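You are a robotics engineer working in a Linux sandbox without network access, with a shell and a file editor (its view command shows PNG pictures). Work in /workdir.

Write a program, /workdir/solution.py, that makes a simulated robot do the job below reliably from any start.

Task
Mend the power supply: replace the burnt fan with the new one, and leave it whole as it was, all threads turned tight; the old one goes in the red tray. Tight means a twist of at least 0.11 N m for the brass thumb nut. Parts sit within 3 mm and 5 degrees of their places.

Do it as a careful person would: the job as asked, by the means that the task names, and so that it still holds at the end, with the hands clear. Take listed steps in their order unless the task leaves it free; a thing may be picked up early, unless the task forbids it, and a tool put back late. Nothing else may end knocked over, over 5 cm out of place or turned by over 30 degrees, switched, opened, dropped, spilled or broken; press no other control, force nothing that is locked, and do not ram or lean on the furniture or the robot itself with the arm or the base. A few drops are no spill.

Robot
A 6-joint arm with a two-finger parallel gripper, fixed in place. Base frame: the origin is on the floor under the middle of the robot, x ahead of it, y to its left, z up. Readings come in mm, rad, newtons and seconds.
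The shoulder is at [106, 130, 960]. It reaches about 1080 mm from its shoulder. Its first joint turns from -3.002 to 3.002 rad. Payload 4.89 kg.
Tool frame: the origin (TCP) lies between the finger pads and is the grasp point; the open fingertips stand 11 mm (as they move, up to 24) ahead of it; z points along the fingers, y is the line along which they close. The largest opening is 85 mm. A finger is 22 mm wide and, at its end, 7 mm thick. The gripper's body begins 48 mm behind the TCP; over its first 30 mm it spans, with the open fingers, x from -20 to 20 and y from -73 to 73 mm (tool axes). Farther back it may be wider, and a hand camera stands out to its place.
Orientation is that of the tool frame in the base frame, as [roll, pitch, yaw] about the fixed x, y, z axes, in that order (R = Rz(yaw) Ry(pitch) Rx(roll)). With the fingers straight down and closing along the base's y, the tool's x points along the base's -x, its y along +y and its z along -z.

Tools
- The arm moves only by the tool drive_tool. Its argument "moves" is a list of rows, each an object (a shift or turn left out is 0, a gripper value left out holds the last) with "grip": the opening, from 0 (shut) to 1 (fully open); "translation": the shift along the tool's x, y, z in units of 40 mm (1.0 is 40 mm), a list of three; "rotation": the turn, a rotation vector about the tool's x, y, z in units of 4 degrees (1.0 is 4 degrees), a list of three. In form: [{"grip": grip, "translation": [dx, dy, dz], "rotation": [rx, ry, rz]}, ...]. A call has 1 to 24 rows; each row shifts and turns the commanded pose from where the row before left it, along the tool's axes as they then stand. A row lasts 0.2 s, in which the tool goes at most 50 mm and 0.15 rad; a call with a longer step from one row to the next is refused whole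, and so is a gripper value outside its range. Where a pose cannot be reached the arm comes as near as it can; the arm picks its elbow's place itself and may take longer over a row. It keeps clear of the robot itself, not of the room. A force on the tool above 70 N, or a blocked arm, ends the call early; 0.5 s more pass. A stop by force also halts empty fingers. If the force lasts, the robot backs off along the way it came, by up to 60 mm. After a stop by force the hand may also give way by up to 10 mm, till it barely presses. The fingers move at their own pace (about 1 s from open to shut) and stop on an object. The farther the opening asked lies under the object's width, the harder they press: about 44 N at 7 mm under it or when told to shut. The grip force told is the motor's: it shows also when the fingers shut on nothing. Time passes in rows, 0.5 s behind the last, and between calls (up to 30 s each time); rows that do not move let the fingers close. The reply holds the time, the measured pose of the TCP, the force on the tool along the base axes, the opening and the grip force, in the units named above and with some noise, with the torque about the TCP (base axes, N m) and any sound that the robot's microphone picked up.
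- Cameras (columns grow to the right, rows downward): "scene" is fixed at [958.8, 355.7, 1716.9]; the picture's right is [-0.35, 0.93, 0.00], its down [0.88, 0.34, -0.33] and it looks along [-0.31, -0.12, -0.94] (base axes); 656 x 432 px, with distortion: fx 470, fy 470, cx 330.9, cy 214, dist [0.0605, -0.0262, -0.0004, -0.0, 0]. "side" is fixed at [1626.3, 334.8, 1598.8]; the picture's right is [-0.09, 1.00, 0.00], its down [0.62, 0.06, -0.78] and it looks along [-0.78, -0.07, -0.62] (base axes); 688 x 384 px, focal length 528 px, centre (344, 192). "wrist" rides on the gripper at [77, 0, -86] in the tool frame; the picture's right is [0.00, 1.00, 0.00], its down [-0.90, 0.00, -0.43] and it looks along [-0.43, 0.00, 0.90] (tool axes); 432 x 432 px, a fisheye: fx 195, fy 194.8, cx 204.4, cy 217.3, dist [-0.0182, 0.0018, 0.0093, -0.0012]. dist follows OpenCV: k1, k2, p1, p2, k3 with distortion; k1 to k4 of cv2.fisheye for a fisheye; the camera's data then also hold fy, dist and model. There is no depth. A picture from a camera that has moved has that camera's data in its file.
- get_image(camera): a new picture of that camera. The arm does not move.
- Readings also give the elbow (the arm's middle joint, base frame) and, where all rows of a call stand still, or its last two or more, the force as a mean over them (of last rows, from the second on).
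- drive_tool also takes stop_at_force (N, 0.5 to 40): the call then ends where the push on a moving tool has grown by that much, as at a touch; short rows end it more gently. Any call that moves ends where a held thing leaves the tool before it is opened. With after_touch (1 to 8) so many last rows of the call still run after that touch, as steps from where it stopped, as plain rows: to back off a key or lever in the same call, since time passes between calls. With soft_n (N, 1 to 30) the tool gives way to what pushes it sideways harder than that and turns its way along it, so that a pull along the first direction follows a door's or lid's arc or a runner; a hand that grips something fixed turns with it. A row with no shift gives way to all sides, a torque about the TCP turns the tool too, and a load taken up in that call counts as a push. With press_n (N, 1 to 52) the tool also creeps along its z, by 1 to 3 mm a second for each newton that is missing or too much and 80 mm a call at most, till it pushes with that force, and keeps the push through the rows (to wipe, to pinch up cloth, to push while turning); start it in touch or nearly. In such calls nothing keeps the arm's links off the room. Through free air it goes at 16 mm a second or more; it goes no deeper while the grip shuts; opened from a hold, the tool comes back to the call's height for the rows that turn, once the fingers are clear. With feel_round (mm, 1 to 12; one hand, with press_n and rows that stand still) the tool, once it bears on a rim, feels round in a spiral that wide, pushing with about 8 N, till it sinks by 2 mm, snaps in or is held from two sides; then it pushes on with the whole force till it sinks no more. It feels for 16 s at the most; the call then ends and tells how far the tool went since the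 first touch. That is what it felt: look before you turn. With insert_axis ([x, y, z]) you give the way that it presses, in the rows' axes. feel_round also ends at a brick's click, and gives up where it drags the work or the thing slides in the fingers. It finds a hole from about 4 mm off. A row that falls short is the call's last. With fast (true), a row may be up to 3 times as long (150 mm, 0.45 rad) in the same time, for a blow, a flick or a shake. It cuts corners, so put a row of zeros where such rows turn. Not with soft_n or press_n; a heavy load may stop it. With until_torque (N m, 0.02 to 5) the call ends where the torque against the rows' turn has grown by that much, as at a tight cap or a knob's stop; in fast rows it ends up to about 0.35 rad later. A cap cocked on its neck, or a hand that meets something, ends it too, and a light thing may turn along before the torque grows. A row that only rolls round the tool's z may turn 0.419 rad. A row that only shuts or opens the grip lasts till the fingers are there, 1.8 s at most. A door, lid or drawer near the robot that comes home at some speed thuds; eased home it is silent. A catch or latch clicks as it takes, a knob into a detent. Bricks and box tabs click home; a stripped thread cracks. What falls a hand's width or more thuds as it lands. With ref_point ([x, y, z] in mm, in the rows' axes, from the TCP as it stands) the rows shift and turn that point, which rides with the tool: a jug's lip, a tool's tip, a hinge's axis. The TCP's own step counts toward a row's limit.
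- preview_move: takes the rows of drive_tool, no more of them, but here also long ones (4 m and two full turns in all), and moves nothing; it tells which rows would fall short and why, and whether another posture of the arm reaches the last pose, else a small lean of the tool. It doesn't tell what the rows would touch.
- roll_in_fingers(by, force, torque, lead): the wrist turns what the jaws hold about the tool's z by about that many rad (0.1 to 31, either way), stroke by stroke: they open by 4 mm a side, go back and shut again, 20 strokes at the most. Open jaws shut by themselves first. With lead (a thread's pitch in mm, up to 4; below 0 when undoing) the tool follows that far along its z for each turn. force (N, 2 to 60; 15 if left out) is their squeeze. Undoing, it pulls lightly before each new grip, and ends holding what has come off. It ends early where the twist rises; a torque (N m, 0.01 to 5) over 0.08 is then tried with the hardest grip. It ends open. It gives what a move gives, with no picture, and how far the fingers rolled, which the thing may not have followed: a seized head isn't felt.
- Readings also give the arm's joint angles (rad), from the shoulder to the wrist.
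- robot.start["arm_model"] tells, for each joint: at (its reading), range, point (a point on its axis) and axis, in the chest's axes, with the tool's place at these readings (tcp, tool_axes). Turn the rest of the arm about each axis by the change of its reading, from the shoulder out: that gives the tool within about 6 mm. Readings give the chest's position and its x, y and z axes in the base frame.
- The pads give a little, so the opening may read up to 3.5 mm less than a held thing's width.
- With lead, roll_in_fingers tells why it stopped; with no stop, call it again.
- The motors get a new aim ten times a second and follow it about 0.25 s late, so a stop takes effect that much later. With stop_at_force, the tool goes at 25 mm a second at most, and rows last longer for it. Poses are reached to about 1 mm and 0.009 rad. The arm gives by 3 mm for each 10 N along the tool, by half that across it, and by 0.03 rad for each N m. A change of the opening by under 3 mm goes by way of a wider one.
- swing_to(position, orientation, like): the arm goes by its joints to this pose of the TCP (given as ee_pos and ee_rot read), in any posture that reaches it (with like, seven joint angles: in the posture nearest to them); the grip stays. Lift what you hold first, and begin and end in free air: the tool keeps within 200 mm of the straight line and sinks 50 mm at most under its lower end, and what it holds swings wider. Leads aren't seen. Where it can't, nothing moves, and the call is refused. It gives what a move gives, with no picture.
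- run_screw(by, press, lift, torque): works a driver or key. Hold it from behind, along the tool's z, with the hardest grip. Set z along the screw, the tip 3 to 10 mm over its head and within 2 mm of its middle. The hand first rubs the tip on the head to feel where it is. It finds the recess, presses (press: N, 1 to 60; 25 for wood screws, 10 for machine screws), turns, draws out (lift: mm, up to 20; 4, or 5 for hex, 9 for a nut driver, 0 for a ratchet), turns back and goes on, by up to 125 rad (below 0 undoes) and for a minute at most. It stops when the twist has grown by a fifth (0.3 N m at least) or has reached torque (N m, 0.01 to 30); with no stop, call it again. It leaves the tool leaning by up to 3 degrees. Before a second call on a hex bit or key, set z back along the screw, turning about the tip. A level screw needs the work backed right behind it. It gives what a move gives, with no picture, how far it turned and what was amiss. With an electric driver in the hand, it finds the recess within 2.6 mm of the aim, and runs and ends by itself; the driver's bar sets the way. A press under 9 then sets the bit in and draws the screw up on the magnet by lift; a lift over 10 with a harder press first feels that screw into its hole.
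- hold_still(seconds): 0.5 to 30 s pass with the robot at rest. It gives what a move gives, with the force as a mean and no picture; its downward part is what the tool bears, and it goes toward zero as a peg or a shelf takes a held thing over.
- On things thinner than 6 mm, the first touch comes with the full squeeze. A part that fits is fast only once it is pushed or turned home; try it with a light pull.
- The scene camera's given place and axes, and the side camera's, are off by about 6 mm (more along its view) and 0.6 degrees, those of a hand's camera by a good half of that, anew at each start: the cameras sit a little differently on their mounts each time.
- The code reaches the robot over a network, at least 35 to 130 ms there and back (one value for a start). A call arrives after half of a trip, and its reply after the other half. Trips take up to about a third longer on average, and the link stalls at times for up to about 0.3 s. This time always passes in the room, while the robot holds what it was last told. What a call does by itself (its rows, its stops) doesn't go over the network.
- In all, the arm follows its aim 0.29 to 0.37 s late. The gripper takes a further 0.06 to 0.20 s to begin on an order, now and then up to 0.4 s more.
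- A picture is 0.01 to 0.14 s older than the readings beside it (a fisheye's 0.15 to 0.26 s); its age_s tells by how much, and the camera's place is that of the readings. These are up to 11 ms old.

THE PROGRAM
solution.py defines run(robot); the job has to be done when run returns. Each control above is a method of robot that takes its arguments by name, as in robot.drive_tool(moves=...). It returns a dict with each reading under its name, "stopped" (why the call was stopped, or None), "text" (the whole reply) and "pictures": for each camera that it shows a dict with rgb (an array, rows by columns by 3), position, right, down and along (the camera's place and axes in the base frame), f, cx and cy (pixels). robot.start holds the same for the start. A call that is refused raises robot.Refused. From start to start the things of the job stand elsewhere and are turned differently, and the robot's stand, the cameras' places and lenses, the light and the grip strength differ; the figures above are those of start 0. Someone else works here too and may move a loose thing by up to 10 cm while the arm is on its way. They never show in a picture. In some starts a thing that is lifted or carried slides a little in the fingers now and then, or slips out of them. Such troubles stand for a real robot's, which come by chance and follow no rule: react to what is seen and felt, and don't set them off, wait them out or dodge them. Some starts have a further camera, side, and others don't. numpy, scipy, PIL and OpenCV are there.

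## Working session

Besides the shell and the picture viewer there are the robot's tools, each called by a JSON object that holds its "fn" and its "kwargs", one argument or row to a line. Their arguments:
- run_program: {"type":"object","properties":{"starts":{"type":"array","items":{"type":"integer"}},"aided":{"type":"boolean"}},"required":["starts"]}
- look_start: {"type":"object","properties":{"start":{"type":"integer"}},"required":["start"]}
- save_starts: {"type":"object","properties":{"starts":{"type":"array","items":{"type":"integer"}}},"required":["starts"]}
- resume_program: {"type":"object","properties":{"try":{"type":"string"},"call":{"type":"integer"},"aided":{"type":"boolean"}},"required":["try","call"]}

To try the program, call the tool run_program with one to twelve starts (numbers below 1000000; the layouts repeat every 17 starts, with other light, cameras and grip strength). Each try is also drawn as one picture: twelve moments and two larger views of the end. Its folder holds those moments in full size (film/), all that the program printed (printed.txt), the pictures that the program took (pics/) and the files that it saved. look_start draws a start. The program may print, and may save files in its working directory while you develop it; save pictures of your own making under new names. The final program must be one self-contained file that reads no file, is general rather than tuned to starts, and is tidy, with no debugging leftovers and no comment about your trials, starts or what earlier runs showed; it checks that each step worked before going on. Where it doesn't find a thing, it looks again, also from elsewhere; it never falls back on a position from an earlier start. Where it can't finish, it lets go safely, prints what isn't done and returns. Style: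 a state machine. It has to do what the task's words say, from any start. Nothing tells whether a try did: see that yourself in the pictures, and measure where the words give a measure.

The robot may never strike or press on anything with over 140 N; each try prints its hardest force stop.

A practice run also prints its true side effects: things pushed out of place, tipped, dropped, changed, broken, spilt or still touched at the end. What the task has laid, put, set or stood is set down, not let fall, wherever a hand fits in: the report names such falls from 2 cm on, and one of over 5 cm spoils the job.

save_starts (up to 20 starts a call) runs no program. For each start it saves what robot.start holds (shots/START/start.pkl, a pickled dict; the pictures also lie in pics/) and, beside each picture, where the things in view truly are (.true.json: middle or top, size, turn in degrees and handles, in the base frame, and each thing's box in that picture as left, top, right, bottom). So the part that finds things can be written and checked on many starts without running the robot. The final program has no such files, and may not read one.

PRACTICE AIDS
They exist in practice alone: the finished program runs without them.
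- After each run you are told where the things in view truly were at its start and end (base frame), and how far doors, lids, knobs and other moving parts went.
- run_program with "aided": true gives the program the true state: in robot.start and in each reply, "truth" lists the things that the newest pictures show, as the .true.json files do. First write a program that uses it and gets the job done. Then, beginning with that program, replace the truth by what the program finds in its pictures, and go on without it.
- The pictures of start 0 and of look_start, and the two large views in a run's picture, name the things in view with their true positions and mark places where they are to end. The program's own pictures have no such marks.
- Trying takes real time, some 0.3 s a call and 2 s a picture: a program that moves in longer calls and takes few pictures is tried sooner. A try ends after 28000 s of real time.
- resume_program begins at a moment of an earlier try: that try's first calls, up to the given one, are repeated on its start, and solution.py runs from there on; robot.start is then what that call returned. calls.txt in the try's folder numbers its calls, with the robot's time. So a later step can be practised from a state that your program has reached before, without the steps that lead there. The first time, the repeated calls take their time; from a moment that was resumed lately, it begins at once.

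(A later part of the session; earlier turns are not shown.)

```bash
cd /workdir; cat dev/p6_job.py
```

```text
# ---------------------------------------------------------------- the job

PITCH = 0.7
FEWEST_TURNS = 3.5                      # a nut that stops sooner is not run down
SNUG, TWIST_AIM, TIGHT = 0.12, 0.17, 0.135   # N m: for running down, for the last turn, and the least that passes
TRIES = 10                              # for each state and part

# For the calibration: the hand's yaw from the robot's side, its lean, and its shift along y.
CALIBRATION_VIEWS = [(1.4, 0.0, 0), (1.4, 0.3, 25), (0.0, -0.2, -25), (0.0, 0.3, 0), (-1.4, 0.25, 25), (-1.4, 0.0, -20)]


class State(Enum):
    SURVEY = auto()
    CALIBRATE = auto()
    CHOOSE = auto()
    UNSCREW = auto()
    PARK = auto()
    DISCARD = auto()
    FIT = auto()
    TIGHTEN = auto()
    INSPECT = auto()
    RECOVER = auto()
    GIVE_UP = auto()
    DONE = auto()


class Job:
    """The state machine. Each state is a method that gives the next one, and may be entered anew."""

    def __init__(self, robot):
        self.arm = Arm(robot)
        self.bench = Bench(self.arm)
        self.hand = Hand(self.arm, self.bench)
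        self.goal = [self.bench.new_fan, self.bench.guard, *self.bench.nuts]
        self.part = None            # the one being worked on
        self.parked = set()
        self.discarded = False
        self.turns = Counter()      # of each nut since it was put on
        self.twists = {}            # what the tight nuts have borne
        self.setbacks = Counter()
        self.regrip = False         # whether RECOVER puts down what is held

    def run(self):
        state = State.SURVEY
        while state is not State.DONE:
            try:
                state = getattr(self, state.name.lower())()
            except (Setback, ValueError) as setback:
                state = self.after(state, setback)

    def after(self, state, setback, then=State.RECOVER):
        """Counts a setback and gives the next state."""
        print(f"{state.name}: {setback}")
        if isinstance(setback, Slipped):
            self.hand.forget()
        if state is State.GIVE_UP:
            return State.DONE
        self.setbacks[state, self.part] += 1
        self.regrip = state is State.FIT and self.setbacks[state, self.part] % 2 == 0
        return then if self.setbacks[state, self.part] < TRIES else State.GIVE_UP

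    def survey(self):
        """Finds the supply, which end of it has the blue guard, and roughly the other things."""
        bench = self.bench
        view, middle = bench.overview()
        for thing in (bench.supply, bench.new_fan, bench.tray):
            for top in bench.sightings(thing, view, middle)[:1]:
                bench.note(thing, top)
        view = bench.find(bench.supply)
        ends = [bench.supply.top, bench.supply.top @ Pose.level((0, 0, 0), np.pi)]
        tints = [view.tint((end @ SEAT_ON_LID).raised(bench.guard.home[2]), 20) for end in ends]
        if max(tints) < 1.25 * min(tints):
            raise Setback("no fan guard was seen on the supply")
        bench.note(bench.supply, ends[np.argmax(tints)])
        return State.CALIBRATE

    def calibrate(self):
        """Measures how the hand camera sits, the supply's height, and which corners have the studs."""
        arm, bench = self.arm, self.bench
        guard, views, poses = bench.on_supply(bench.guard.home), [], []
        for aside, lean, shift in CALIBRATION_VIEWS:
            target = Pose.downward(guard.p, arm.bearing(guard.p) + np.pi + aside, lean)
            arm.move(arm.within_reach(target @ Pose.level((0, shift, -60), 0.0)))
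            view = arm.look()
            pose = match(view, GUARD_FACE, guard, 20, LEVEL_ANY_HEIGHT, range(-15, 16, 3))
            if pose:
                views.append(view)
                poses.append(pose)
        if len(views) < len(CALIBRATION_VIEWS) - 1:
            raise Setback("the fan guard was seen too seldom")
        mount, guard, miss = calibrate(views, poses, GUARD_FACE, arm.mount)
        if miss > 0.42:
            raise Setback("the views of the fan guard do not agree")
        arm.mount = mount
        bench.note(bench.supply, guard.raised(-bench.guard.home[2]) @ SEAT_ON_LID.inverse())
        for thing in (bench.new_fan, bench.tray):
            if thing.top:
                thing.top.p[2] = bench.level + thing.height
        view = bench.look_down(bench.seat.p)
        scores = [search(view, NUT_FACE, bench.on_supply((*corner, 40)), 2)[0][0] for corner in CORNERS]
        side = 1 if scores[0] + scores[2] > scores[1] + scores[3] else -1
        for nut, end in zip(bench.nuts, (1, -1)):
            nut.home, nut.spot = (20 * end, 20 * end * side, 40), (-44, 22 * end * side, 12)
        arm.calibrated = True
        return State.CHOOSE

    def choose(self):
        """Takes the supply apart from the top down, then builds it up again."""
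        bench, steps = self.bench, []
        if not self.arm.calibrated:
            return State.SURVEY
        for part in reversed(self.goal[1:]):
            if part not in self.parked:
                steps.append((State.UNSCREW if part.is_nut and part in bench.stack else State.PARK, part))
        if not self.discarded:
            steps.append((State.DISCARD, bench.old_fan))
        for part in self.goal:
            if part not in bench.stack:
                steps.append((State.FIT, part))
            elif part.is_nut and part not in self.twists:
                steps.append((State.TIGHTEN, part))
        state, self.part = steps[0] if steps else (State.INSPECT, None)
        return state

    # ---- taking apart

    def unscrew(self):
        """Undoes a nut; ends with it in the fingers."""
        nut = self.part
        self.hand.grasp(nut)
        place = self.hand.hold.p
        self.hand.forget()
        stopped = self.roll_nut(-3.0, force=45) or self.run_nut(-1)
        if "come off" not in stopped:
            raise Setback(f"the {nut.name} did not come off")
        self.bench.stack.remove(nut)
        self.hand.take_over(nut, place)
        self.hand.lift()
        return State.CHOOSE

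    def roll_nut(self, by, **options):
        """Rolls the nut between the fingers along its thread. Gives why that stopped early."""
        bench, nut = self.bench, self.part
        stopped = self.arm.call("roll_in_fingers", by=by, lead=PITCH * np.sign(by), **options)
        if "nothing" in stopped:
            bench.find(nut)
            if gap(nut.top, bench.on_supply(nut.home)) > 5:
                bench.stack.remove(nut)
            raise Setback(f"the fingers lost the {nut.name}")
        self.turns[nut] += self.arm.reading["fingers rolled"] / (2 * np.pi)
        return stopped

    def run_nut(self, way, **options):
        """Rolls the nut down (1) or up (-1) till that stops. Gives why."""
        for _ in range(4):
            stopped = self.roll_nut(31.0 * way, **options)
            if stopped:
                return stopped
        raise Setback(f"the {self.part.name} turns without end")

    def take(self, part):
        """Gets a part into the fingers and lifts it clear."""
        if self.hand.part is not part:
            self.hand.grasp(part)
            if part in self.bench.stack:
                self.bench.stack.remove(part)
            self.hand.lift()

    def put_aside(self):
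        """Stands the held part on its spot on the lid, or back where it was taken from."""
        hand, bench = self.hand, self.bench
        if hand.part.spot:
            bench.locate_stack()
            top = bench.on_supply(hand.part.spot)
        else:
            top = hand.origin.facing(bench.good_yaw(hand.origin.p) + np.pi)
        hand.carry_over(top)
        hand.set_down(top)

    def park(self):
        """Stands a nut or the guard on the lid, to wait there."""
        bench, part = self.bench, self.part
        self.take(part)
        self.put_aside()
        bench.find(part)
        if gap(part.top, bench.on_supply(part.spot)) > 5:
            raise Setback(f"the {part.name} does not stand where it was put")
        self.parked.add(part)
        return State.CHOOSE

    def discard(self):
        """Lays the burnt fan in the red tray."""
        bench, hand = self.bench, self.hand
        bench.find(bench.tray)
        self.take(bench.old_fan)
        if not bench.recognise(hand.carry_over(self.place_in_tray()), bench.tray, bench.tray.top, 110):
            raise Setback("the red tray has been moved")
        if gap(self.arm.tool, bench.tray.top) > 10:
            hand.carry_over(self.place_in_tray())
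        hand.set_down(self.place_in_tray())
        self.check_tray()
        return State.CHOOSE

    def place_in_tray(self):
        tray = self.bench.tray.top
        return tray.raised(2.0).facing(self.arm.bearing(tray.p))

    def check_tray(self):
        bench = self.bench
        view = bench.find(bench.tray)
        self.discarded = bench.old_fan.known = bench.recognise(view, bench.old_fan, self.place_in_tray(), 25)
        if not self.discarded:
            raise Setback("the burnt fan is not in the red tray")

    # ---- building up

    def fit(self):
        """Puts the new fan, the guard or a nut on the studs."""
        hand, bench, part = self.hand, self.bench, self.part
        self.take(part)
        if part.is_nut and abs(hand.hold.p[0]) > 1.2:
            self.put_aside()
            raise Setback(f"the {part.name} was held off its middle")
        bench.locate_stack()
        hand.carry_over(bench.on_supply(part.home))
        hand.put_over_studs()
        if part.is_nut:
            bench.stack.append(part)
            self.turns[part] = 0.0
            return State.TIGHTEN
        hand.push_home()
        bench.stack.append(part)
        if not bench.locate_seat():
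            bench.stack.remove(part)
            raise Setback(f"the {part.name} does not sit on its place")
        return State.CHOOSE

    def tighten(self):
        """Runs a nut down and tries it with the hardest grip."""
        nut = self.part
        if self.hand.part is not nut:
            self.hand.grasp(nut)
        self.hand.forget()
        self.run_nut(1, torque=SNUG)
        twist = self.hand.try_nut(TWIST_AIM)
        self.bench.locate_stack()
        if twist < TIGHT:
            raise Setback(f"the {nut.name} bore only {twist:.2f} N m")
        if self.turns[nut] < FEWEST_TURNS:
            return self.after(State.TIGHTEN, f"the {nut.name} jammed before it was down", State.UNSCREW)
        self.twists[nut] = twist
        return State.CHOOSE

    def inspect(self):
        """Looks over the finished work, and takes the hand away."""
        self.check_tray()
        self.bench.locate_stack()
        self.withdraw()
        print("Done; the nuts bore " + " and ".join(f"{twist:.2f}" for twist in self.twists.values()) + " N m.")
        return State.DONE

    # ---- after a setback

    def withdraw(self):
        self.bench.rise()
        self.arm.shift((FAR_LOOK - CLEAR_HEIGHT) * UP, 20)

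    def recover(self):
        """Gets the hand clear. What is held stays in it, but is put down for a new grip every other time."""
        if self.hand.part:
            self.hand.lift()
            if self.regrip:
                self.put_aside()
        else:
            self.arm.grip(max(self.arm.width, 15 + SPARE_OPENING))
            self.bench.rise()
        return State.CHOOSE

    def give_up(self):
        """Says what is not done, sets down what is held, and takes the hand away."""
        bench, hand = self.bench, self.hand
        missing = [] if self.discarded else ["the burnt fan is not in the red tray"]
        missing += [f"the {part.name} is not fitted" for part in self.goal if part not in bench.stack]
        missing += [f"the {nut.name} is not known to be tight" for nut in bench.nuts if nut not in self.twists]
        print("Not done: " + "; ".join(missing or ["the last check"]) + ".")
        if hand.part and hand.part is not bench.old_fan:
            with suppress(Setback):
                self.put_aside()
        if hand.part:
            self.arm.lower(self.arm.tool.p[2] - bench.level, 2.0)
        self.arm.grip(max(self.arm.width, hand.part.width if hand.part else 15) + SPARE_OPENING)
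        self.withdraw()
        return State.DONE


def run(robot):
    Job(robot).run()
```

```bash
cd /workdir; cat dev/p2_vision.py
```

```text
# ---------------------------------------------------------------- pictures

RED, GREY, REDNESS = (1.0, 0.0, 0.0), (0.3, 0.4, 0.3), (1.0, -1.0, 0.0)
BLUENESS, YELLOWNESS, BROWNNESS = (-0.4, 0.0, 1.0), (1.0, 0.0, -0.7), (1.0, 0.0, -0.5)
YAW_STEP = 0.06


def given_camera(picture):
    axes = np.array([picture["right"], picture["down"], picture["along"]]).T
    return Pose(picture["position"], Rotation.from_matrix(axes).as_matrix())


class View:
    """A picture with the pose of its camera and, for the hand camera, that of the tool."""

    def __init__(self, picture, camera, tool=None):
        self.data, self.camera, self.tool = picture, camera, tool
        self.rgb = picture["rgb"].astype(np.float32)

    def pixels(self, points):
        x, y, z = np.moveaxis(self.camera.local(points), -1, 0)
        k = self.data.get("dist", np.zeros(5))
        if self.data.get("model") == "fisheye":
            radius = np.hypot(x, y) + 1e-9
            angle = np.arctan2(radius, z)
            gain = angle * np.polyval([k[3], k[2], k[1], k[0], 1.0], angle ** 2) / radius
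            x, y, seen = x * gain, y * gain, angle < 1.05
        else:
            x, y, ahead = x / np.maximum(z, 1.0), y / np.maximum(z, 1.0), z > 1.0
            r2 = x * x + y * y
            gain = np.polyval([k[4], k[1], k[0], 1.0], r2)
            x, y = (x * gain + 2 * k[2] * x * y + k[3] * (r2 + 2 * x * x),
                    y * gain + 2 * k[3] * x * y + k[2] * (r2 + 2 * y * y))
            seen = ahead & (r2 < 1.5)
        f = self.data["f"]
        column, row = f * x + self.data["cx"], self.data.get("fy", f) * y + self.data["cy"]
        return np.where(seen, column, -9).astype(np.float32), np.where(seen, row, -9).astype(np.float32)

    def colours(self, points):
        """The colours at a two-dimensional array of points; black outside the picture."""
        return cv2.remap(self.rgb, *self.pixels(points), cv2.INTER_CUBIC)

    def plan(self, pose, reach, cell):
        """A top view of a pose's x-y plane."""
        steps = np.arange(-round(reach / cell), round(reach / cell) + 1) * cell
        x, y = np.meshgrid(steps, steps)
        return self.colours(pose.at(np.dstack([x, y, np.zeros_like(x)])))

    def tint(self, pose, reach):
        """The ratio of blue to red round a pose."""
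        red, _, blue = self.plan(pose, reach, 1.0).mean(axis=(0, 1))
        return blue / (red + 1.0)


class Outline:
    """The edges of a flat face: points, normals towards the brighter side, and their groups.

    It looks alike after a turn by period, is searched for in cells of that size, its edges are
    traced within reach, and a match has to score least.
    """

    def __init__(self, channel, period, least, cell=1.0, reach=1.6):
        self.channel, self.period, self.least, self.cell, self.reach = np.float32(channel), period, least, cell, reach
        self.points, self.normals, self.groups = np.zeros((0, 3)), np.zeros((0, 3)), np.zeros(0, int)

    def add(self, points, normals, group, z=0.0):
        self.points = np.vstack([self.points, np.c_[points, np.full(len(points), z)]])
        self.normals = np.vstack([self.normals, np.c_[normals, np.zeros(len(points))]])
        self.groups = np.r_[self.groups, np.full(len(points), group)]
        return self

    def circle(self, radius, sign, count, group, middles=((0, 0),), z=0.0, off_axes=0.0):
        angles = (np.arange(count) + 0.5) * 2 * np.pi / count
        outward = np.c_[np.cos(angles), np.sin(angles)]
        outward = outward[np.abs(radius * outward).min(axis=1) >= off_axes]
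        for middle in middles:
            self.add(middle + radius * outward, sign * outward, group, z)
        return self

    def box(self, half_x, half_y, count, group):
        along = np.linspace(-0.8, 0.8, count)[:, None]
        for normal in AXES:
            self.add((normal + along * normal[::-1]) * (half_x, half_y), np.tile(-normal, (count, 1)), group)
        return self


def guard_outline():
    outline = Outline(BLUENESS, QUARTER, 0.42).circle(2.4, 1, 16, 0, CORNERS).box(25, 25, 14, 1)
    for axis in AXES:
        for side in (axis[::-1], -axis[::-1]):
            outline.add(np.outer([9.2, 14.8, 20.0, 20.8], axis) + 1.5 * side, np.tile(-side, (4, 1)), 2)
    for group, (radius, sign) in enumerate([(7.8, -1), (10.7, 1), (13.4, -1), (16.2, 1), (18.8, -1), (22.1, 1)], 3):
        outline.circle(radius, sign, 4 * round(0.6 * radius), group, off_axes=2.5)
    return outline


AXES = np.array([(1, 0), (0, 1), (-1, 0), (0, -1)])
CORNERS = np.array([(20.0, 20.0), (-20.0, 20.0), (-20.0, -20.0), (20.0, -20.0)])
VENT_HOLES = [(4.81 * i, 4.81 * j) for i in range(-4, 5) for j in range(-4, 5) if i * i + j * j <= 17]

GUARD_FACE = guard_outline()
NEW_FAN_FACE = (Outline(RED, QUARTER, 0.4).circle(2.4, 1, 24, 0, CORNERS)
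                .circle(8.8, 1, 40, 1, z=-1.4).circle(10.9, -1, 24, 2, z=-1.4))
NEW_FAN_SHAPE = Outline(RED, QUARTER, 0.66, cell=2.0).box(25, 25, 10, 0).circle(8.5, 1, 30, 1)
OLD_FAN_FACE = (Outline(BROWNNESS, QUARTER, 0.38).circle(2.4, 1, 12, 0, CORNERS)
                .circle(8.8, 1, 24, 1, z=-1.4).circle(22.3, 1, 60, 2))
NUT_FACE = Outline(YELLOWNESS, YAW_STEP, 0.55, reach=1.4).circle(2.0, 1, 24, 0).circle(7.5, -1, 40, 1)
VENT_FACE = Outline(GREY, QUARTER, 0.4, reach=1.1).circle(1.4, 1, 8, 0, VENT_HOLES)
LID_EDGE = Outline(GREY, np.pi, 0.55, cell=3.0, reach=3.5).box(73.9, 49.3, 30, 0)
TRAY_RIM = Outline(REDNESS, np.pi, 0.5, cell=3.0, reach=4.0).box(50, 55, 30, 0)


def search(view, outline, guess, reach, count=1, any_yaw=True):
    """The scores and poses, in the plane of a guess and within reach of it, that match the outline best."""
    cell = outline.cell
    size, half = int(np.ceil(np.linalg.norm(outline.points, axis=1).max() / cell)) + 1, round(reach / cell)
    image = cv2.GaussianBlur(view.plan(guess, (half + size) * cell, cell) @ outline.channel, (0, 0), 0.6)
    slopes = np.dstack([cv2.Sobel(image, cv2.CV_32F, *order) / 8 for order in ((1, 0), (0, 1))])
    slopes /= np.linalg.norm(slopes, axis=2, keepdims=True) + 2.0
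    turns = round(outline.period / YAW_STEP) if any_yaw else 1
    yaws = (np.arange(turns) - turns // 2) * outline.period / turns
    scores = []
    for yaw in yaws:
        R = turn(yaw * UP)
        cells = np.round(outline.points @ R.T / cell).astype(int) + size
        template = np.zeros((2 * size + 1, 2 * size + 1, 2), np.float32)
        np.add.at(template, (cells[:, 1], cells[:, 0]), (outline.normals @ R.T)[:, :2])
        scores.append(cv2.matchTemplate(slopes, template, cv2.TM_CCORR) / len(cells))
    best, best_yaw = np.max(scores, axis=0), yaws[np.argmax(scores, axis=0)]
    best[np.hypot(*np.ogrid[-half:half + 1, -half:half + 1]) > half + 0.5] = -1.0
    found = []
    for _ in range(count):
        row, column = np.unravel_index(best.argmax(), best.shape)
        place = (column - half) * cell, (row - half) * cell, 0.0
        found.append((best[row, column], guess @ Pose.level(place, best_yaw[row, column])))
        cv2.circle(best, (int(column), int(row)), size, -1.0, -1)
    return found


def best_first(found):
    return sorted(found, key=lambda hit: -hit[0])


def trace(view, pose, outline, reach):
    """Rays (camera axes) to the edges found beside the outline's points, and how clear they are."""
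    offsets = np.linspace(-reach, reach, 25)
    lines = outline.points[:, None] + offsets[:, None] * outline.normals[:, None]
    half = 0.2 * outline.reach * outline.normals[:, None]
    rise = (view.colours(pose.at(lines + half)) - view.colours(pose.at(lines - half))) @ outline.channel
    peak = rise.argmax(axis=1)
    inside = (peak > 0) & (peak < len(offsets) - 1)
    peak = np.clip(peak, 1, len(offsets) - 2)
    before, top, after = (rise[np.arange(len(peak)), peak + k] for k in (-1, 0, 1))
    shift = np.clip(0.5 * (after - before) / np.maximum(2 * top - before - after, 1e-3), -1, 1)
    offset = offsets[peak] + shift * (offsets[1] - offsets[0])
    rays = view.camera.local(pose.at(outline.points + offset[:, None] * outline.normals))
    return rays, inside * np.clip((top - 1.5) / 4.0, 0, 1)


def misfit(camera, pose, outline, rays, clarity):
    """How far the rays miss the outline. Blur widens a group's edges alike, so that is left out."""
    eye, directions = pose.local(camera.p), rays @ camera.R.T @ pose.R
    hits = eye - directions * ((eye[2] - outline.points[:, 2:]) / directions[:, 2:])
    errors = np.sum((hits - outline.points) * outline.normals, axis=1)
    weights = clarity * np.exp(-(errors / 0.8) ** 2) + 1e-9
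    swell = np.bincount(outline.groups, errors * weights) / (np.bincount(outline.groups, weights) + 1e-9)
    return errors - np.clip(swell, -0.5, 0.5)[outline.groups]


# What a fit may change: shifts along x, y, z are 0, 1, 2 and turns about them 3, 4, 5.
LEVEL, LEVEL_ANY_HEIGHT, HEIGHT, IN_FINGERS = [0, 1, 5], [0, 1, 2, 5], [2], [0, 1, 2, 4, 5]


def fit(view, pose, outline, freedoms=LEVEL):
    """Refines a pose on the picture's edges. Gives it with the share of the outline that was seen."""
    spread = np.eye(6)[freedoms] * (1, 1, 1, 0.03, 0.03, 0.03)
    for reach in (1.3, 1.0, 0.7, 0.6):
        rays, clarity = trace(view, pose, outline, reach * outline.reach)

        def errors(step):
            missed = misfit(view.camera, pose.nudged(step @ spread), outline, rays, clarity)
            return np.r_[clarity * missed, 0.05 * step]

        solved = least_squares(errors, np.zeros(len(spread)), loss="cauchy", f_scale=0.2 * reach * outline.reach)
        pose = pose.nudged(solved.x @ spread)
    close = np.abs(misfit(view.camera, pose, outline, rays, clarity)) < 0.25 * outline.reach
    return pose, float(np.mean(close & (clarity > 0.3)))


def match(view, outline, guess, reach, freedoms=LEVEL, heights=(0.0,), any_yaw=True, accept=lambda pose: True):
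    """The pose of the outline within reach of a guess, at one of these heights over it, or None."""
    found = [hit for height in heights for hit in search(view, outline, guess.raised(height), reach, 2, any_yaw)]
    for score, pose in best_first(found):
        if score > outline.least and accept(pose):
            pose, share = fit(view, pose, outline, freedoms)
            return pose if share > 0.3 else None
    return None


def calibrate(views, poses, outline, mount):
    """The hand camera's pose on the tool, from several views of one level face that stands still.

    Gives it with the face's pose and the typical miss.
    """
    traces = [trace(view, pose, outline, 0.6 * outline.reach) for view, pose in zip(views, poses)]
    weights = [clarity for _, clarity in traces]

    def unpack(unknowns):
        return (mount.nudged(unknowns[:6] * (1, 1, 1, 0.002, 0.002, 0.002)),
                Pose.level(poses[0].p + unknowns[6:9], poses[0].yaw + 0.03 * unknowns[9]))

    def misses(unknowns):
        camera, face = unpack(unknowns)
        return [misfit(view.tool @ camera, face, outline, *traced) for view, traced in zip(views, traces)]

    def errors(unknowns):
        return np.concatenate([w * m for w, m in zip(weights, misses(unknowns))] + [0.3 * unknowns[:6]])

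    unknowns = np.zeros(10)
    for _ in range(4):
        unknowns = least_squares(errors, unknowns).x
        weights = [clarity / np.hypot(1, m / 0.3) for (_, clarity), m in zip(traces, misses(unknowns))]
    return (*unpack(unknowns), float(np.median(np.abs(np.concatenate(misses(unknowns))))))
```

```bash
cd /workdir; cat dev/p4_bench.py; cat dev/dbg2.py; cat dev/rep.sh dev/cut.sh dev/show.sh; cat dev/t2.py; cat dev/t21.py dev/t22.py
```

```text
# ---------------------------------------------------------------- the things on the bench

BENCH_GUESS = 750.0     # for the first look only; the height is measured from then on
STUD_HEIGHT = 35.0      # over the lid
CLEAR_HEIGHT = 80.0     # of the TCP over the lid, where the hand and what it holds pass over everything
FAR_LOOK = 150.0        # of the TCP over the lid, for a look round
SEAT_ON_LID = Pose.level((34.5, 0.0, 0.0), 0.0)


class Thing:
    """Something to be found: its size, its top's outline from near and from afar, and that top's pose."""

    def __init__(self, name, size, face, shape=None):
        self.name, self.face, self.shape = name, face, shape or face
        self.length, self.width, self.height = size
        self.top = None
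        self.known = False      # whether it lies at top, or was only last seen there


class Part(Thing):
    """A thing of the supply: its range of tints, how deep it is gripped, where its top belongs and may wait."""

    def __init__(self, name, size, face, tints, bite, home=None, spot=None, shape=None):
        super().__init__(name, size, face, shape)
        self.tints, self.bite, self.home, self.spot = tints, bite, home, spot
        self.is_nut = face is NUT_FACE


def inside(box, points):
    """How far points lie inside the ground plan of a box; below 0 outside."""
    top, half_x, half_y = box
    return np.min((half_x, half_y) - np.abs(top.local(points)[..., :2]), axis=-1)


class Bench:
    """Where the things are, and the ways to find them."""

    def __init__(self, arm):
        self.arm, self.vantage = arm, arm.tool
        self.supply = Thing("power supply", (150, 100, 48), LID_EDGE)
        self.tray = Thing("red tray", (100, 110, 22), TRAY_RIM)
        self.old_fan = Part("burnt fan", (50, 50, 20), OLD_FAN_FACE, (0, 1.3), 15, (0, 0, 20))
        self.new_fan = Part("new fan", (50, 50, 20), NEW_FAN_FACE, (1.3, np.inf), 15, (0, 0, 20), shape=NEW_FAN_SHAPE)
        self.guard = Part("fan guard", (50, 50, 8), GUARD_FACE, (0, np.inf), 6.5, (0, 0, 28), (-83, 0, 8))
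        self.nuts = [Part(f"{name} thumb nut", (15, 15, 12), NUT_FACE, (0, 0.75), 10) for name in ("outer", "inner")]
        self.parts = [self.old_fan, self.new_fan, self.guard, *self.nuts]
        self.stack = [self.old_fan, self.guard, *self.nuts]     # what is on the studs, from the lid up

    @property
    def seat(self):
        return self.supply.top @ SEAT_ON_LID

    @property
    def level(self):
        return self.supply.top.p[2] - self.supply.height if self.supply.top else BENCH_GUESS

    def over_lid(self, height):
        return self.level + self.supply.height + height

    def on_supply(self, point):
        """The pose, square to the supply, at a point of the supply's frame."""
        return self.seat @ Pose.level(point, 0.0)

    def is_over(self, thing, point, margin=0.0):
        return thing.known and inside((thing.top, thing.length / 2, thing.width / 2), point) > -margin

    def boxes(self, but):
        """What stands on the bench, as the poses and half sizes of upright boxes' tops."""
        boxes = [(thing.top, thing.length / 2, thing.width / 2)
                 for thing in (self.supply, *self.parts) if thing.known and thing is not but]
        boxes += [(self.on_supply((*nut.home[:2], STUD_HEIGHT)), 2, 2) for nut in self.nuts
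                  if nut.home and but not in self.stack]
        if self.tray.known:
            for x, y in AXES:
                wall = self.tray.top @ Pose.level((47 * x, 52 * y, 0), 0.0)
                boxes.append((wall, 3 if x else 50, 3 if y else 55))
        return boxes

    def note(self, thing, top):
        """Records where a thing lies. What lies on the supply goes along with it."""
        if thing is self.supply:
            for part in self.parts:
                if part.known and self.is_over(thing, part.top.p):
                    part.top = top @ thing.top.inverse() @ part.top
        thing.top, thing.known = top, True

    # ---- moving about

    def rise(self):
        height = self.over_lid(CLEAR_HEIGHT) - self.arm.tool.p[2]
        if height > 2 and self.arm.shift(height * UP, 5, stop_at_force=BUMP):
            raise Setback("the hand was held back on its way up")

    def travel(self, target):
        """Goes up, across and gently down to target."""
        self.rise()
        height = max(self.over_lid(CLEAR_HEIGHT), target.p[2], min(self.arm.tool.p[2], self.over_lid(FAR_LOOK)))
        self.arm.move(self.arm.within_reach(Pose((*target.p[:2], height), target.R)))
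        if height > target.p[2] + 2:
            self.arm.approach(target)

    def good_yaw(self, point):
        """The hand's yaw for work at a point: with the camera towards the label, or towards the robot."""
        return np.pi + (self.seat.yaw if self.is_over(self.supply, point) else self.arm.bearing(point))

    def look_down(self, point, height=CLEAR_HEIGHT, aside=0.0):
        """Looks at a point from straight above if the arm reaches so far; what is held does not hide it then."""
        arm = self.arm
        yaw = arm.bearing(point) + np.pi + aside if aside else self.good_yaw(point)
        tool_above = Pose.downward((*point[:2], self.over_lid(height)), yaw)
        camera_above = tool_above @ Pose.level((-arm.mount.p[0], 0, 0), 0.0)
        self.travel(camera_above if arm.reaches(camera_above) else arm.within_reach(tool_above))
        return arm.look()

    def overview(self, aside=0.0):
        """The scene camera's view, with the arm out of the way, and the point in its middle."""
        swung = Pose.level((0, 0, 0), aside / 3) @ self.vantage
        if np.linalg.norm(swung.p - self.arm.tool.p) > 10:
            self.travel(swung)
        view = self.arm.overview()
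        along = view.camera.R[:, 2]
        return view, view.camera.p + along * (self.level - view.camera.p[2]) / along[2]

    # ---- finding

    def supports(self, thing):
        """The boxes that a thing may have come to lie on."""
        bench = (Pose.level((0, 0, self.level), 0.0), np.inf, np.inf)
        return [bench] + [box for box in self.boxes(thing) if thing in self.parts and min(box[1:]) > 20]

    def may_be(self, view, thing, top):
        """Whether a match has the thing's tint, and is not in line with another part of its kind."""
        if thing not in self.parts:
            return True
        ray = top.p - view.camera.p
        for other in self.parts:
            if other is not thing and other.known and other.is_nut == thing.is_nut:
                if np.linalg.norm(top.p + ray * (other.top.p[2] - top.p[2]) / ray[2] - other.top.p) < 9:
                    return False
        return thing.tints[0] < view.tint(top, 4) < thing.tints[1]

    def sightings(self, thing, view, middle, reach=700):
        """The poses in a wide view at which a thing may lie, the likeliest first."""
        found, supports = [], self.supports(thing)
        for support in supports:
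            height = support[0].p[2]
            guess = Pose.level((*middle[:2], height + thing.height), thing.top.yaw if thing.top else 0.0)
            for score, top in search(view, thing.shape, guess, reach, 4):
                under = max(box[0].p[2] for box in supports if inside(box, top.p) > 0)
                if score > thing.shape.least and under == height and self.may_be(view, thing, top):
                    found.append((score, top))
        return [top for _, top in best_first(found) if self.arm.can_reach(top.p)][:2]

    def guesses(self, thing, aside):
        """Where it is known to lie, then what is seen round there, then round what the scene camera shows."""
        def seen_round(rough):
            return self.sightings(thing, self.look_down(rough.p, FAR_LOOK, aside), rough.p, 200)

        if thing.known:
            yield thing.top
        if thing.top:
            yield from seen_round(thing.top)
        for top in self.sightings(thing, *self.overview(aside)):
            yield from seen_round(top)

    def find(self, thing):
        """Looks at a thing from above, and for it if it is not there. Gives the view that showed it."""
        for aside in (0.0, 1.2, -1.2):
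            for guess in self.guesses(thing, aside):
                view = self.look_down(guess.p, FAR_LOOK if thing is self.supply else CLEAR_HEIGHT, aside)
                if self.recognise(view, thing, guess, 30):
                    return view
        raise Setback(f"the {thing.name} was not found")

    def recognise(self, view, thing, guess, reach):
        freedoms = LEVEL if self.arm.calibrated else LEVEL_ANY_HEIGHT
        top = match(view, thing.face, guess, reach, freedoms, accept=lambda pose: self.may_be(view, thing, pose))
        if top:
            self.note(thing, top)
        return bool(top)

    def locate_seat(self):
        """Measures the seat by what lies on it. Gives the view, or None if that is not as it should be."""
        squares = [part for part in self.stack if not part.is_nut]
        face, height = (squares[-1].face, squares[-1].home[2]) if squares else (VENT_FACE, 0.0)
        for attempt, aside in enumerate((0.0, 0.0, 1.0, -1.0)):
            if attempt == 1:
                self.find(self.supply)
            view = self.look_down(self.seat.p, aside=aside)
            top = match(view, face, self.seat.raised(height), 40)
            if top and gap(top, self.seat) < 13 and abs(wrap(top.yaw - self.seat.yaw)) < 0.15:
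                self.note(self.supply, top.raised(-height) @ SEAT_ON_LID.inverse())
                return view
        return None

    def locate_stack(self):
        if not self.locate_seat():
            raise Setback("the fan seat does not look as it should")
        for part in self.stack:
            self.note(part, self.on_supply(part.home))


import pickle, traceback
np.set_printoptions(precision=2, suppress=True, linewidth=200)
_LOG = open('log.txt', 'w'); _N = [0]
def log(*a): print(*a, file=_LOG, flush=True)
_call = Arm.call
def _logged(self, control, **arguments):
    try: return _call(self, control, **arguments)
    finally:
        r = self.reading
        log('  .', r['time'], control[:5], len(arguments.get('moves', [])), {k: v for k, v in arguments.items() if k != 'moves'}, r['ee_pos'], r['ee_rot'], 'F', r['ft_force'], 'Tz', r['wrist_torque'][2], 'w', r['width'], r['grasp_force'], 'j7', r['joint angles'][-1], (r['stopped'] or '').split('; the comm')[0][:200], ' | '.join(l for l in r['text'].split('\n') if not l.startswith(('time', 'ee_', 'ft_', 'wrist_t', 'width', 'grasp_f', 'joint', 'elbow', 'chest', 'stopped', 'mean force'))))
Arm.call = _logged
def _look(self):
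    self.drive([self.row()])
    tool = self.tool
    rep = self.robot.get_image(camera='wrist')
    self.truth = rep.get('truth', [])
    view = View(rep['pictures']['wrist'], tool @ self.mount, tool)
    log('  # shot', _N[0], [(t['name'][:5], t['centre'], t['yaw'], t['tilt']) for t in self.truth if 'centre' in t and any(n in t['name'] for n in ('fan', 'thumb', 'power sup'))]); _N[0] += 1
    pickle.dump((self.reading['time'], rep['pictures']['wrist'], (tool.p, tool.R), (self.mount.p, self.mount.R), self.truth, self.width), open('shots.pkl', 'ab'))
    return view
Arm.look = _look
_NAMES = {id(v): k for k, v in list(globals().items()) if isinstance(v, Outline)}
_search, _fit, _calibrate = search, fit, calibrate
def search(view, outline, guess, reach, count=1, any_yaw=True):
    r = _search(view, outline, guess, reach, count, any_yaw)
    if _QUIET[0]: _QUIET[1].extend(r)
    else: log('    search', _NAMES[id(outline)], reach, [(round(float(a), 2), p.p.round(0).tolist()) for a, p in r])
    return r
_QUIET = [False, []]; _match = match
def match(view, outline, guess, reach, *a, **k):
    _QUIET[:] = True, []
    try: r = _match(view, outline, guess, reach, *a, **k)
    finally: _QUIET[0] = False
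    log('    match', _NAMES[id(outline)], reach, [(round(float(a), 2), p.p.round(0).tolist()) for a, p in best_first(_QUIET[1])[:2]], 'OK' if r else 'NONE', 'tint %.2f' % view.tint(best_first(_QUIET[1])[0][1], 4))
    return r
def fit(view, pose, outline, freedoms=LEVEL):
    p, q = _fit(view, pose, outline, freedoms)
    log('    fit', _NAMES[id(outline)], freedoms, p.p, round(np.degrees(p.yaw), 1), 'tilt', round(np.degrees(p.tilt), 1), 'share', round(q, 2), 'tool', view.tool.local(p.p) if view.tool else ''); return p, q
def calibrate(views, poses, outline, mount):
    r = _calibrate(views, poses, outline, mount)
    log('CALIB', len(views), mount.local(r[0].p), np.degrees(turn_between(mount.R, r[0].R)), r[1].p, round(r[2], 3)); return r
def _wrap_state(name):
    f = getattr(Job, name)
    def g(self):
        log('STATE', name, self.part and self.part.name, self.arm.reading['time'])
        try: return f(self)
        except Exception as e:
            log('SETBACK', name, self.part and self.part.name, self.arm.reading['time'], repr(e), [l.name for l in traceback.extract_tb(e.__traceback__)][1:]); raise
        finally: pickle.dump({k: v for k, v in _snapshot(self).items()}, open('states.pkl', 'ab'))
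    setattr(Job, name, g)
def _snapshot(job):
    b = job.bench; P = lambda p: p and (p.p, p.R)
    return dict(time=job.arm.reading['time'], model=job.arm.model, mount=P(job.arm.mount), vantage=P(b.vantage), things={t.name: (P(t.top), t.known, getattr(t, 'home', None), getattr(t, 'spot', None)) for t in (b.supply, b.tray, *b.parts)}, stack=[p.name for p in b.stack], part=job.part and job.part.name, discarded=job.discarded, parked=[p.name for p in job.parked], twists={k.name: v for k, v in job.twists.items()}, turns={k.name: v for k, v in job.turns.items()}, held=job.hand.part and job.hand.part.name, hold=P(job.hand.hold), origin=P(job.hand.origin))
for _s in State:
    if _s is not State.DONE: _wrap_state(_s.name.lower())
#!/bin/sh
# rep.sh run-number: short report of each start
cd /workdir; for d in $(ls -d runs/$1_start* | sort -t t -k3 -n); do echo "== $d: $(grep -E '^CALIB' $d/log.txt | cut -c1-110) | $(tail -1 $d/printed.txt | cut -c1-150)"; grep -E "^SETBACK" $d/log.txt | cut -c9-200; done
#!/bin/sh
# cut.sh run pattern before after [nth] : log excerpt round the nth match
f=/workdir/runs/$1/log.txt; n=$(grep -nE "$2" $f | sed -n "${5:-1}p" | cut -d: -f1)
sed -n "$((n-$3)),$((n+$4))p" $f | sed -E "s/\('(${HIDE:-burnt})'[^)]*\),? ?//g; s/\.0([],])/\1/g; s/stopped in row/row/; s/the force on the tool changed by as much as was asked/touch/; s/'stop_at_force': /F/; s/ \{\}//" | cut -c1-${W:-190}
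#!/bin/sh
# show.sh run from-pattern count : log lines without calls
grep -vE "^  \." /workdir/runs/$1/log.txt | sed -E "s/\('(power|new f|blue |burnt)'[^)]*\),? ?//g" | grep -B${4:-8} -A${3:-2} -m${5:-1} -E "$2" | cut -c1-220
import pickle, time
exec(open('dev/p1_head.py').read()+open('dev/p2_vision.py').read())
np.set_printoptions(precision=2,suppress=True,linewidth=200)
def draw(v,p,o,h=30,ch=None):
    u=np.arange(-h,h,h/200); X,Y=np.meshgrid(u,-u)
    im=v.colours(p.at(np.dstack([X,Y,0*X])))
    im=im[:,:,::-1] if ch is None else np.dstack([im@o.channel]*3)
    im=np.clip(im*250/np.percentile(im,99),0,255).astype(np.uint8).copy()
    rays,cl=trace(v,p,o,0.6*o.reach)
    eye,d=p.local(v.camera.p),rays@v.camera.R.T@p.R
    hits=eye-d*((eye[2]-o.points[:,2:])/d[:,2:])
    for q,hh,c in zip(o.points,hits,cl):
        cv2.circle(im,(int((q[0]+h)*200/h),int((h-q[1])*200/h)),1,(0,255,0),-1)
        if c>0.3: cv2.circle(im,(int((hh[0]+h)*200/h),int((h-hh[1])*200/h)),1,(0,0,255),-1)
    e=np.sum((hits-o.points)*o.normals,1)
    print('swell',np.array([np.median(e[(o.groups==g)&(cl>0.3)]) for g in np.unique(o.groups)]),'clear',np.array([np.mean(cl[o.groups==g]>0.3) for g in np.unique(o.groups)]))
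    return im

NOM=Pose([77,0,-86],Rotation.from_matrix(np.array([[0,1,0],[-0.9032,0,-0.4293],[-0.4293,0,0.9032]]).T).as_matrix())
def toolof(l): return Pose(l['ee_pos'],Rotation.from_euler('xyz',l['ee_rot']).as_matrix())
def mk(e,mount): return View(e[1]['pictures']['wrist'],toolof(e[2])@mount,toolof(e[2]))
def shots(run):
    f=open(f'runs/{run}/shots.pkl','rb'); out=[]
    while True:
        try: t,pic,tool,mount,truth,w=pickle.load(f)
        except EOFError: return out
        v=View(pic,Pose(*tool)@Pose(*mount),Pose(*tool)); v.t,v.truth,v.w=t,truth,w; out.append(v)
def grid(ims,cols,name='v/a.png',scale=1):
    ims=list(ims)
    while len(ims)%cols: ims.append(ims[0]*0)
    cv2.imwrite(name,cv2.resize(np.vstack([np.hstack(ims[r:r+cols]) for r in range(0,len(ims),cols)]),None,fx=scale,fy=scale,interpolation=cv2.INTER_AREA if scale<1 else cv2.INTER_CUBIC))
def raw(v,label=''):
    im=v.data['rgb'][:,:,::-1].copy(); cv2.putText(im,f'{label} t{v.t:.0f}',(4,14),0,0.5,(0,255,255),1); return im
import warnings; warnings.simplefilter('ignore')
exec(open('dev/t2.py').read())
import glob,sys
for d in sorted(glob.glob('runs/013_start*'),key=lambda s:int(s.split('start')[1])):
    S=shots(d[5:]); out=[]
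    for k,v in enumerate(S):
        if 12<v.w<18 or 47<v.w<52:
            c=[(np.linalg.norm(v.tool.local(t['centre'])[:2]),t) for t in v.truth if 'centre' in t and any(n in t['name'] for n in('fan','thumb')) and -5<v.tool.local(t['centre'])[2]<36]
            if c:
                dd,t=min(c,key=lambda a:a[0])
                l=v.tool.local(t['centre'])
                if dd<8: out.append(f"{t['name'][:3]}{k}:{l[2]:.0f}/{t['tilt']}")
    print(d[9:],' '.join(out))
print(S[0].truth[0].keys(), [t['name'] for t in S[0].truth])
exec(open('dev/t2.py').read())
import glob,sys
for d in sorted(glob.glob(f'runs/{sys.argv[1]}_start*'),key=lambda s:int(s.split('start')[1])):
    S=shots(d[5:]); out=[]; last=None
    for k,v in enumerate(S):
        for t in v.truth:
            if t['name'].startswith('power sup'):
                c=(*t['centre'][:2],t['yaw'])
                if c!=last: out.append(f"t{v.t:.0f}:{c[0]:.0f},{c[1]:.0f},{c[2]:.0f}")
                last=c
    print(d[9:],' '.join(out))
```

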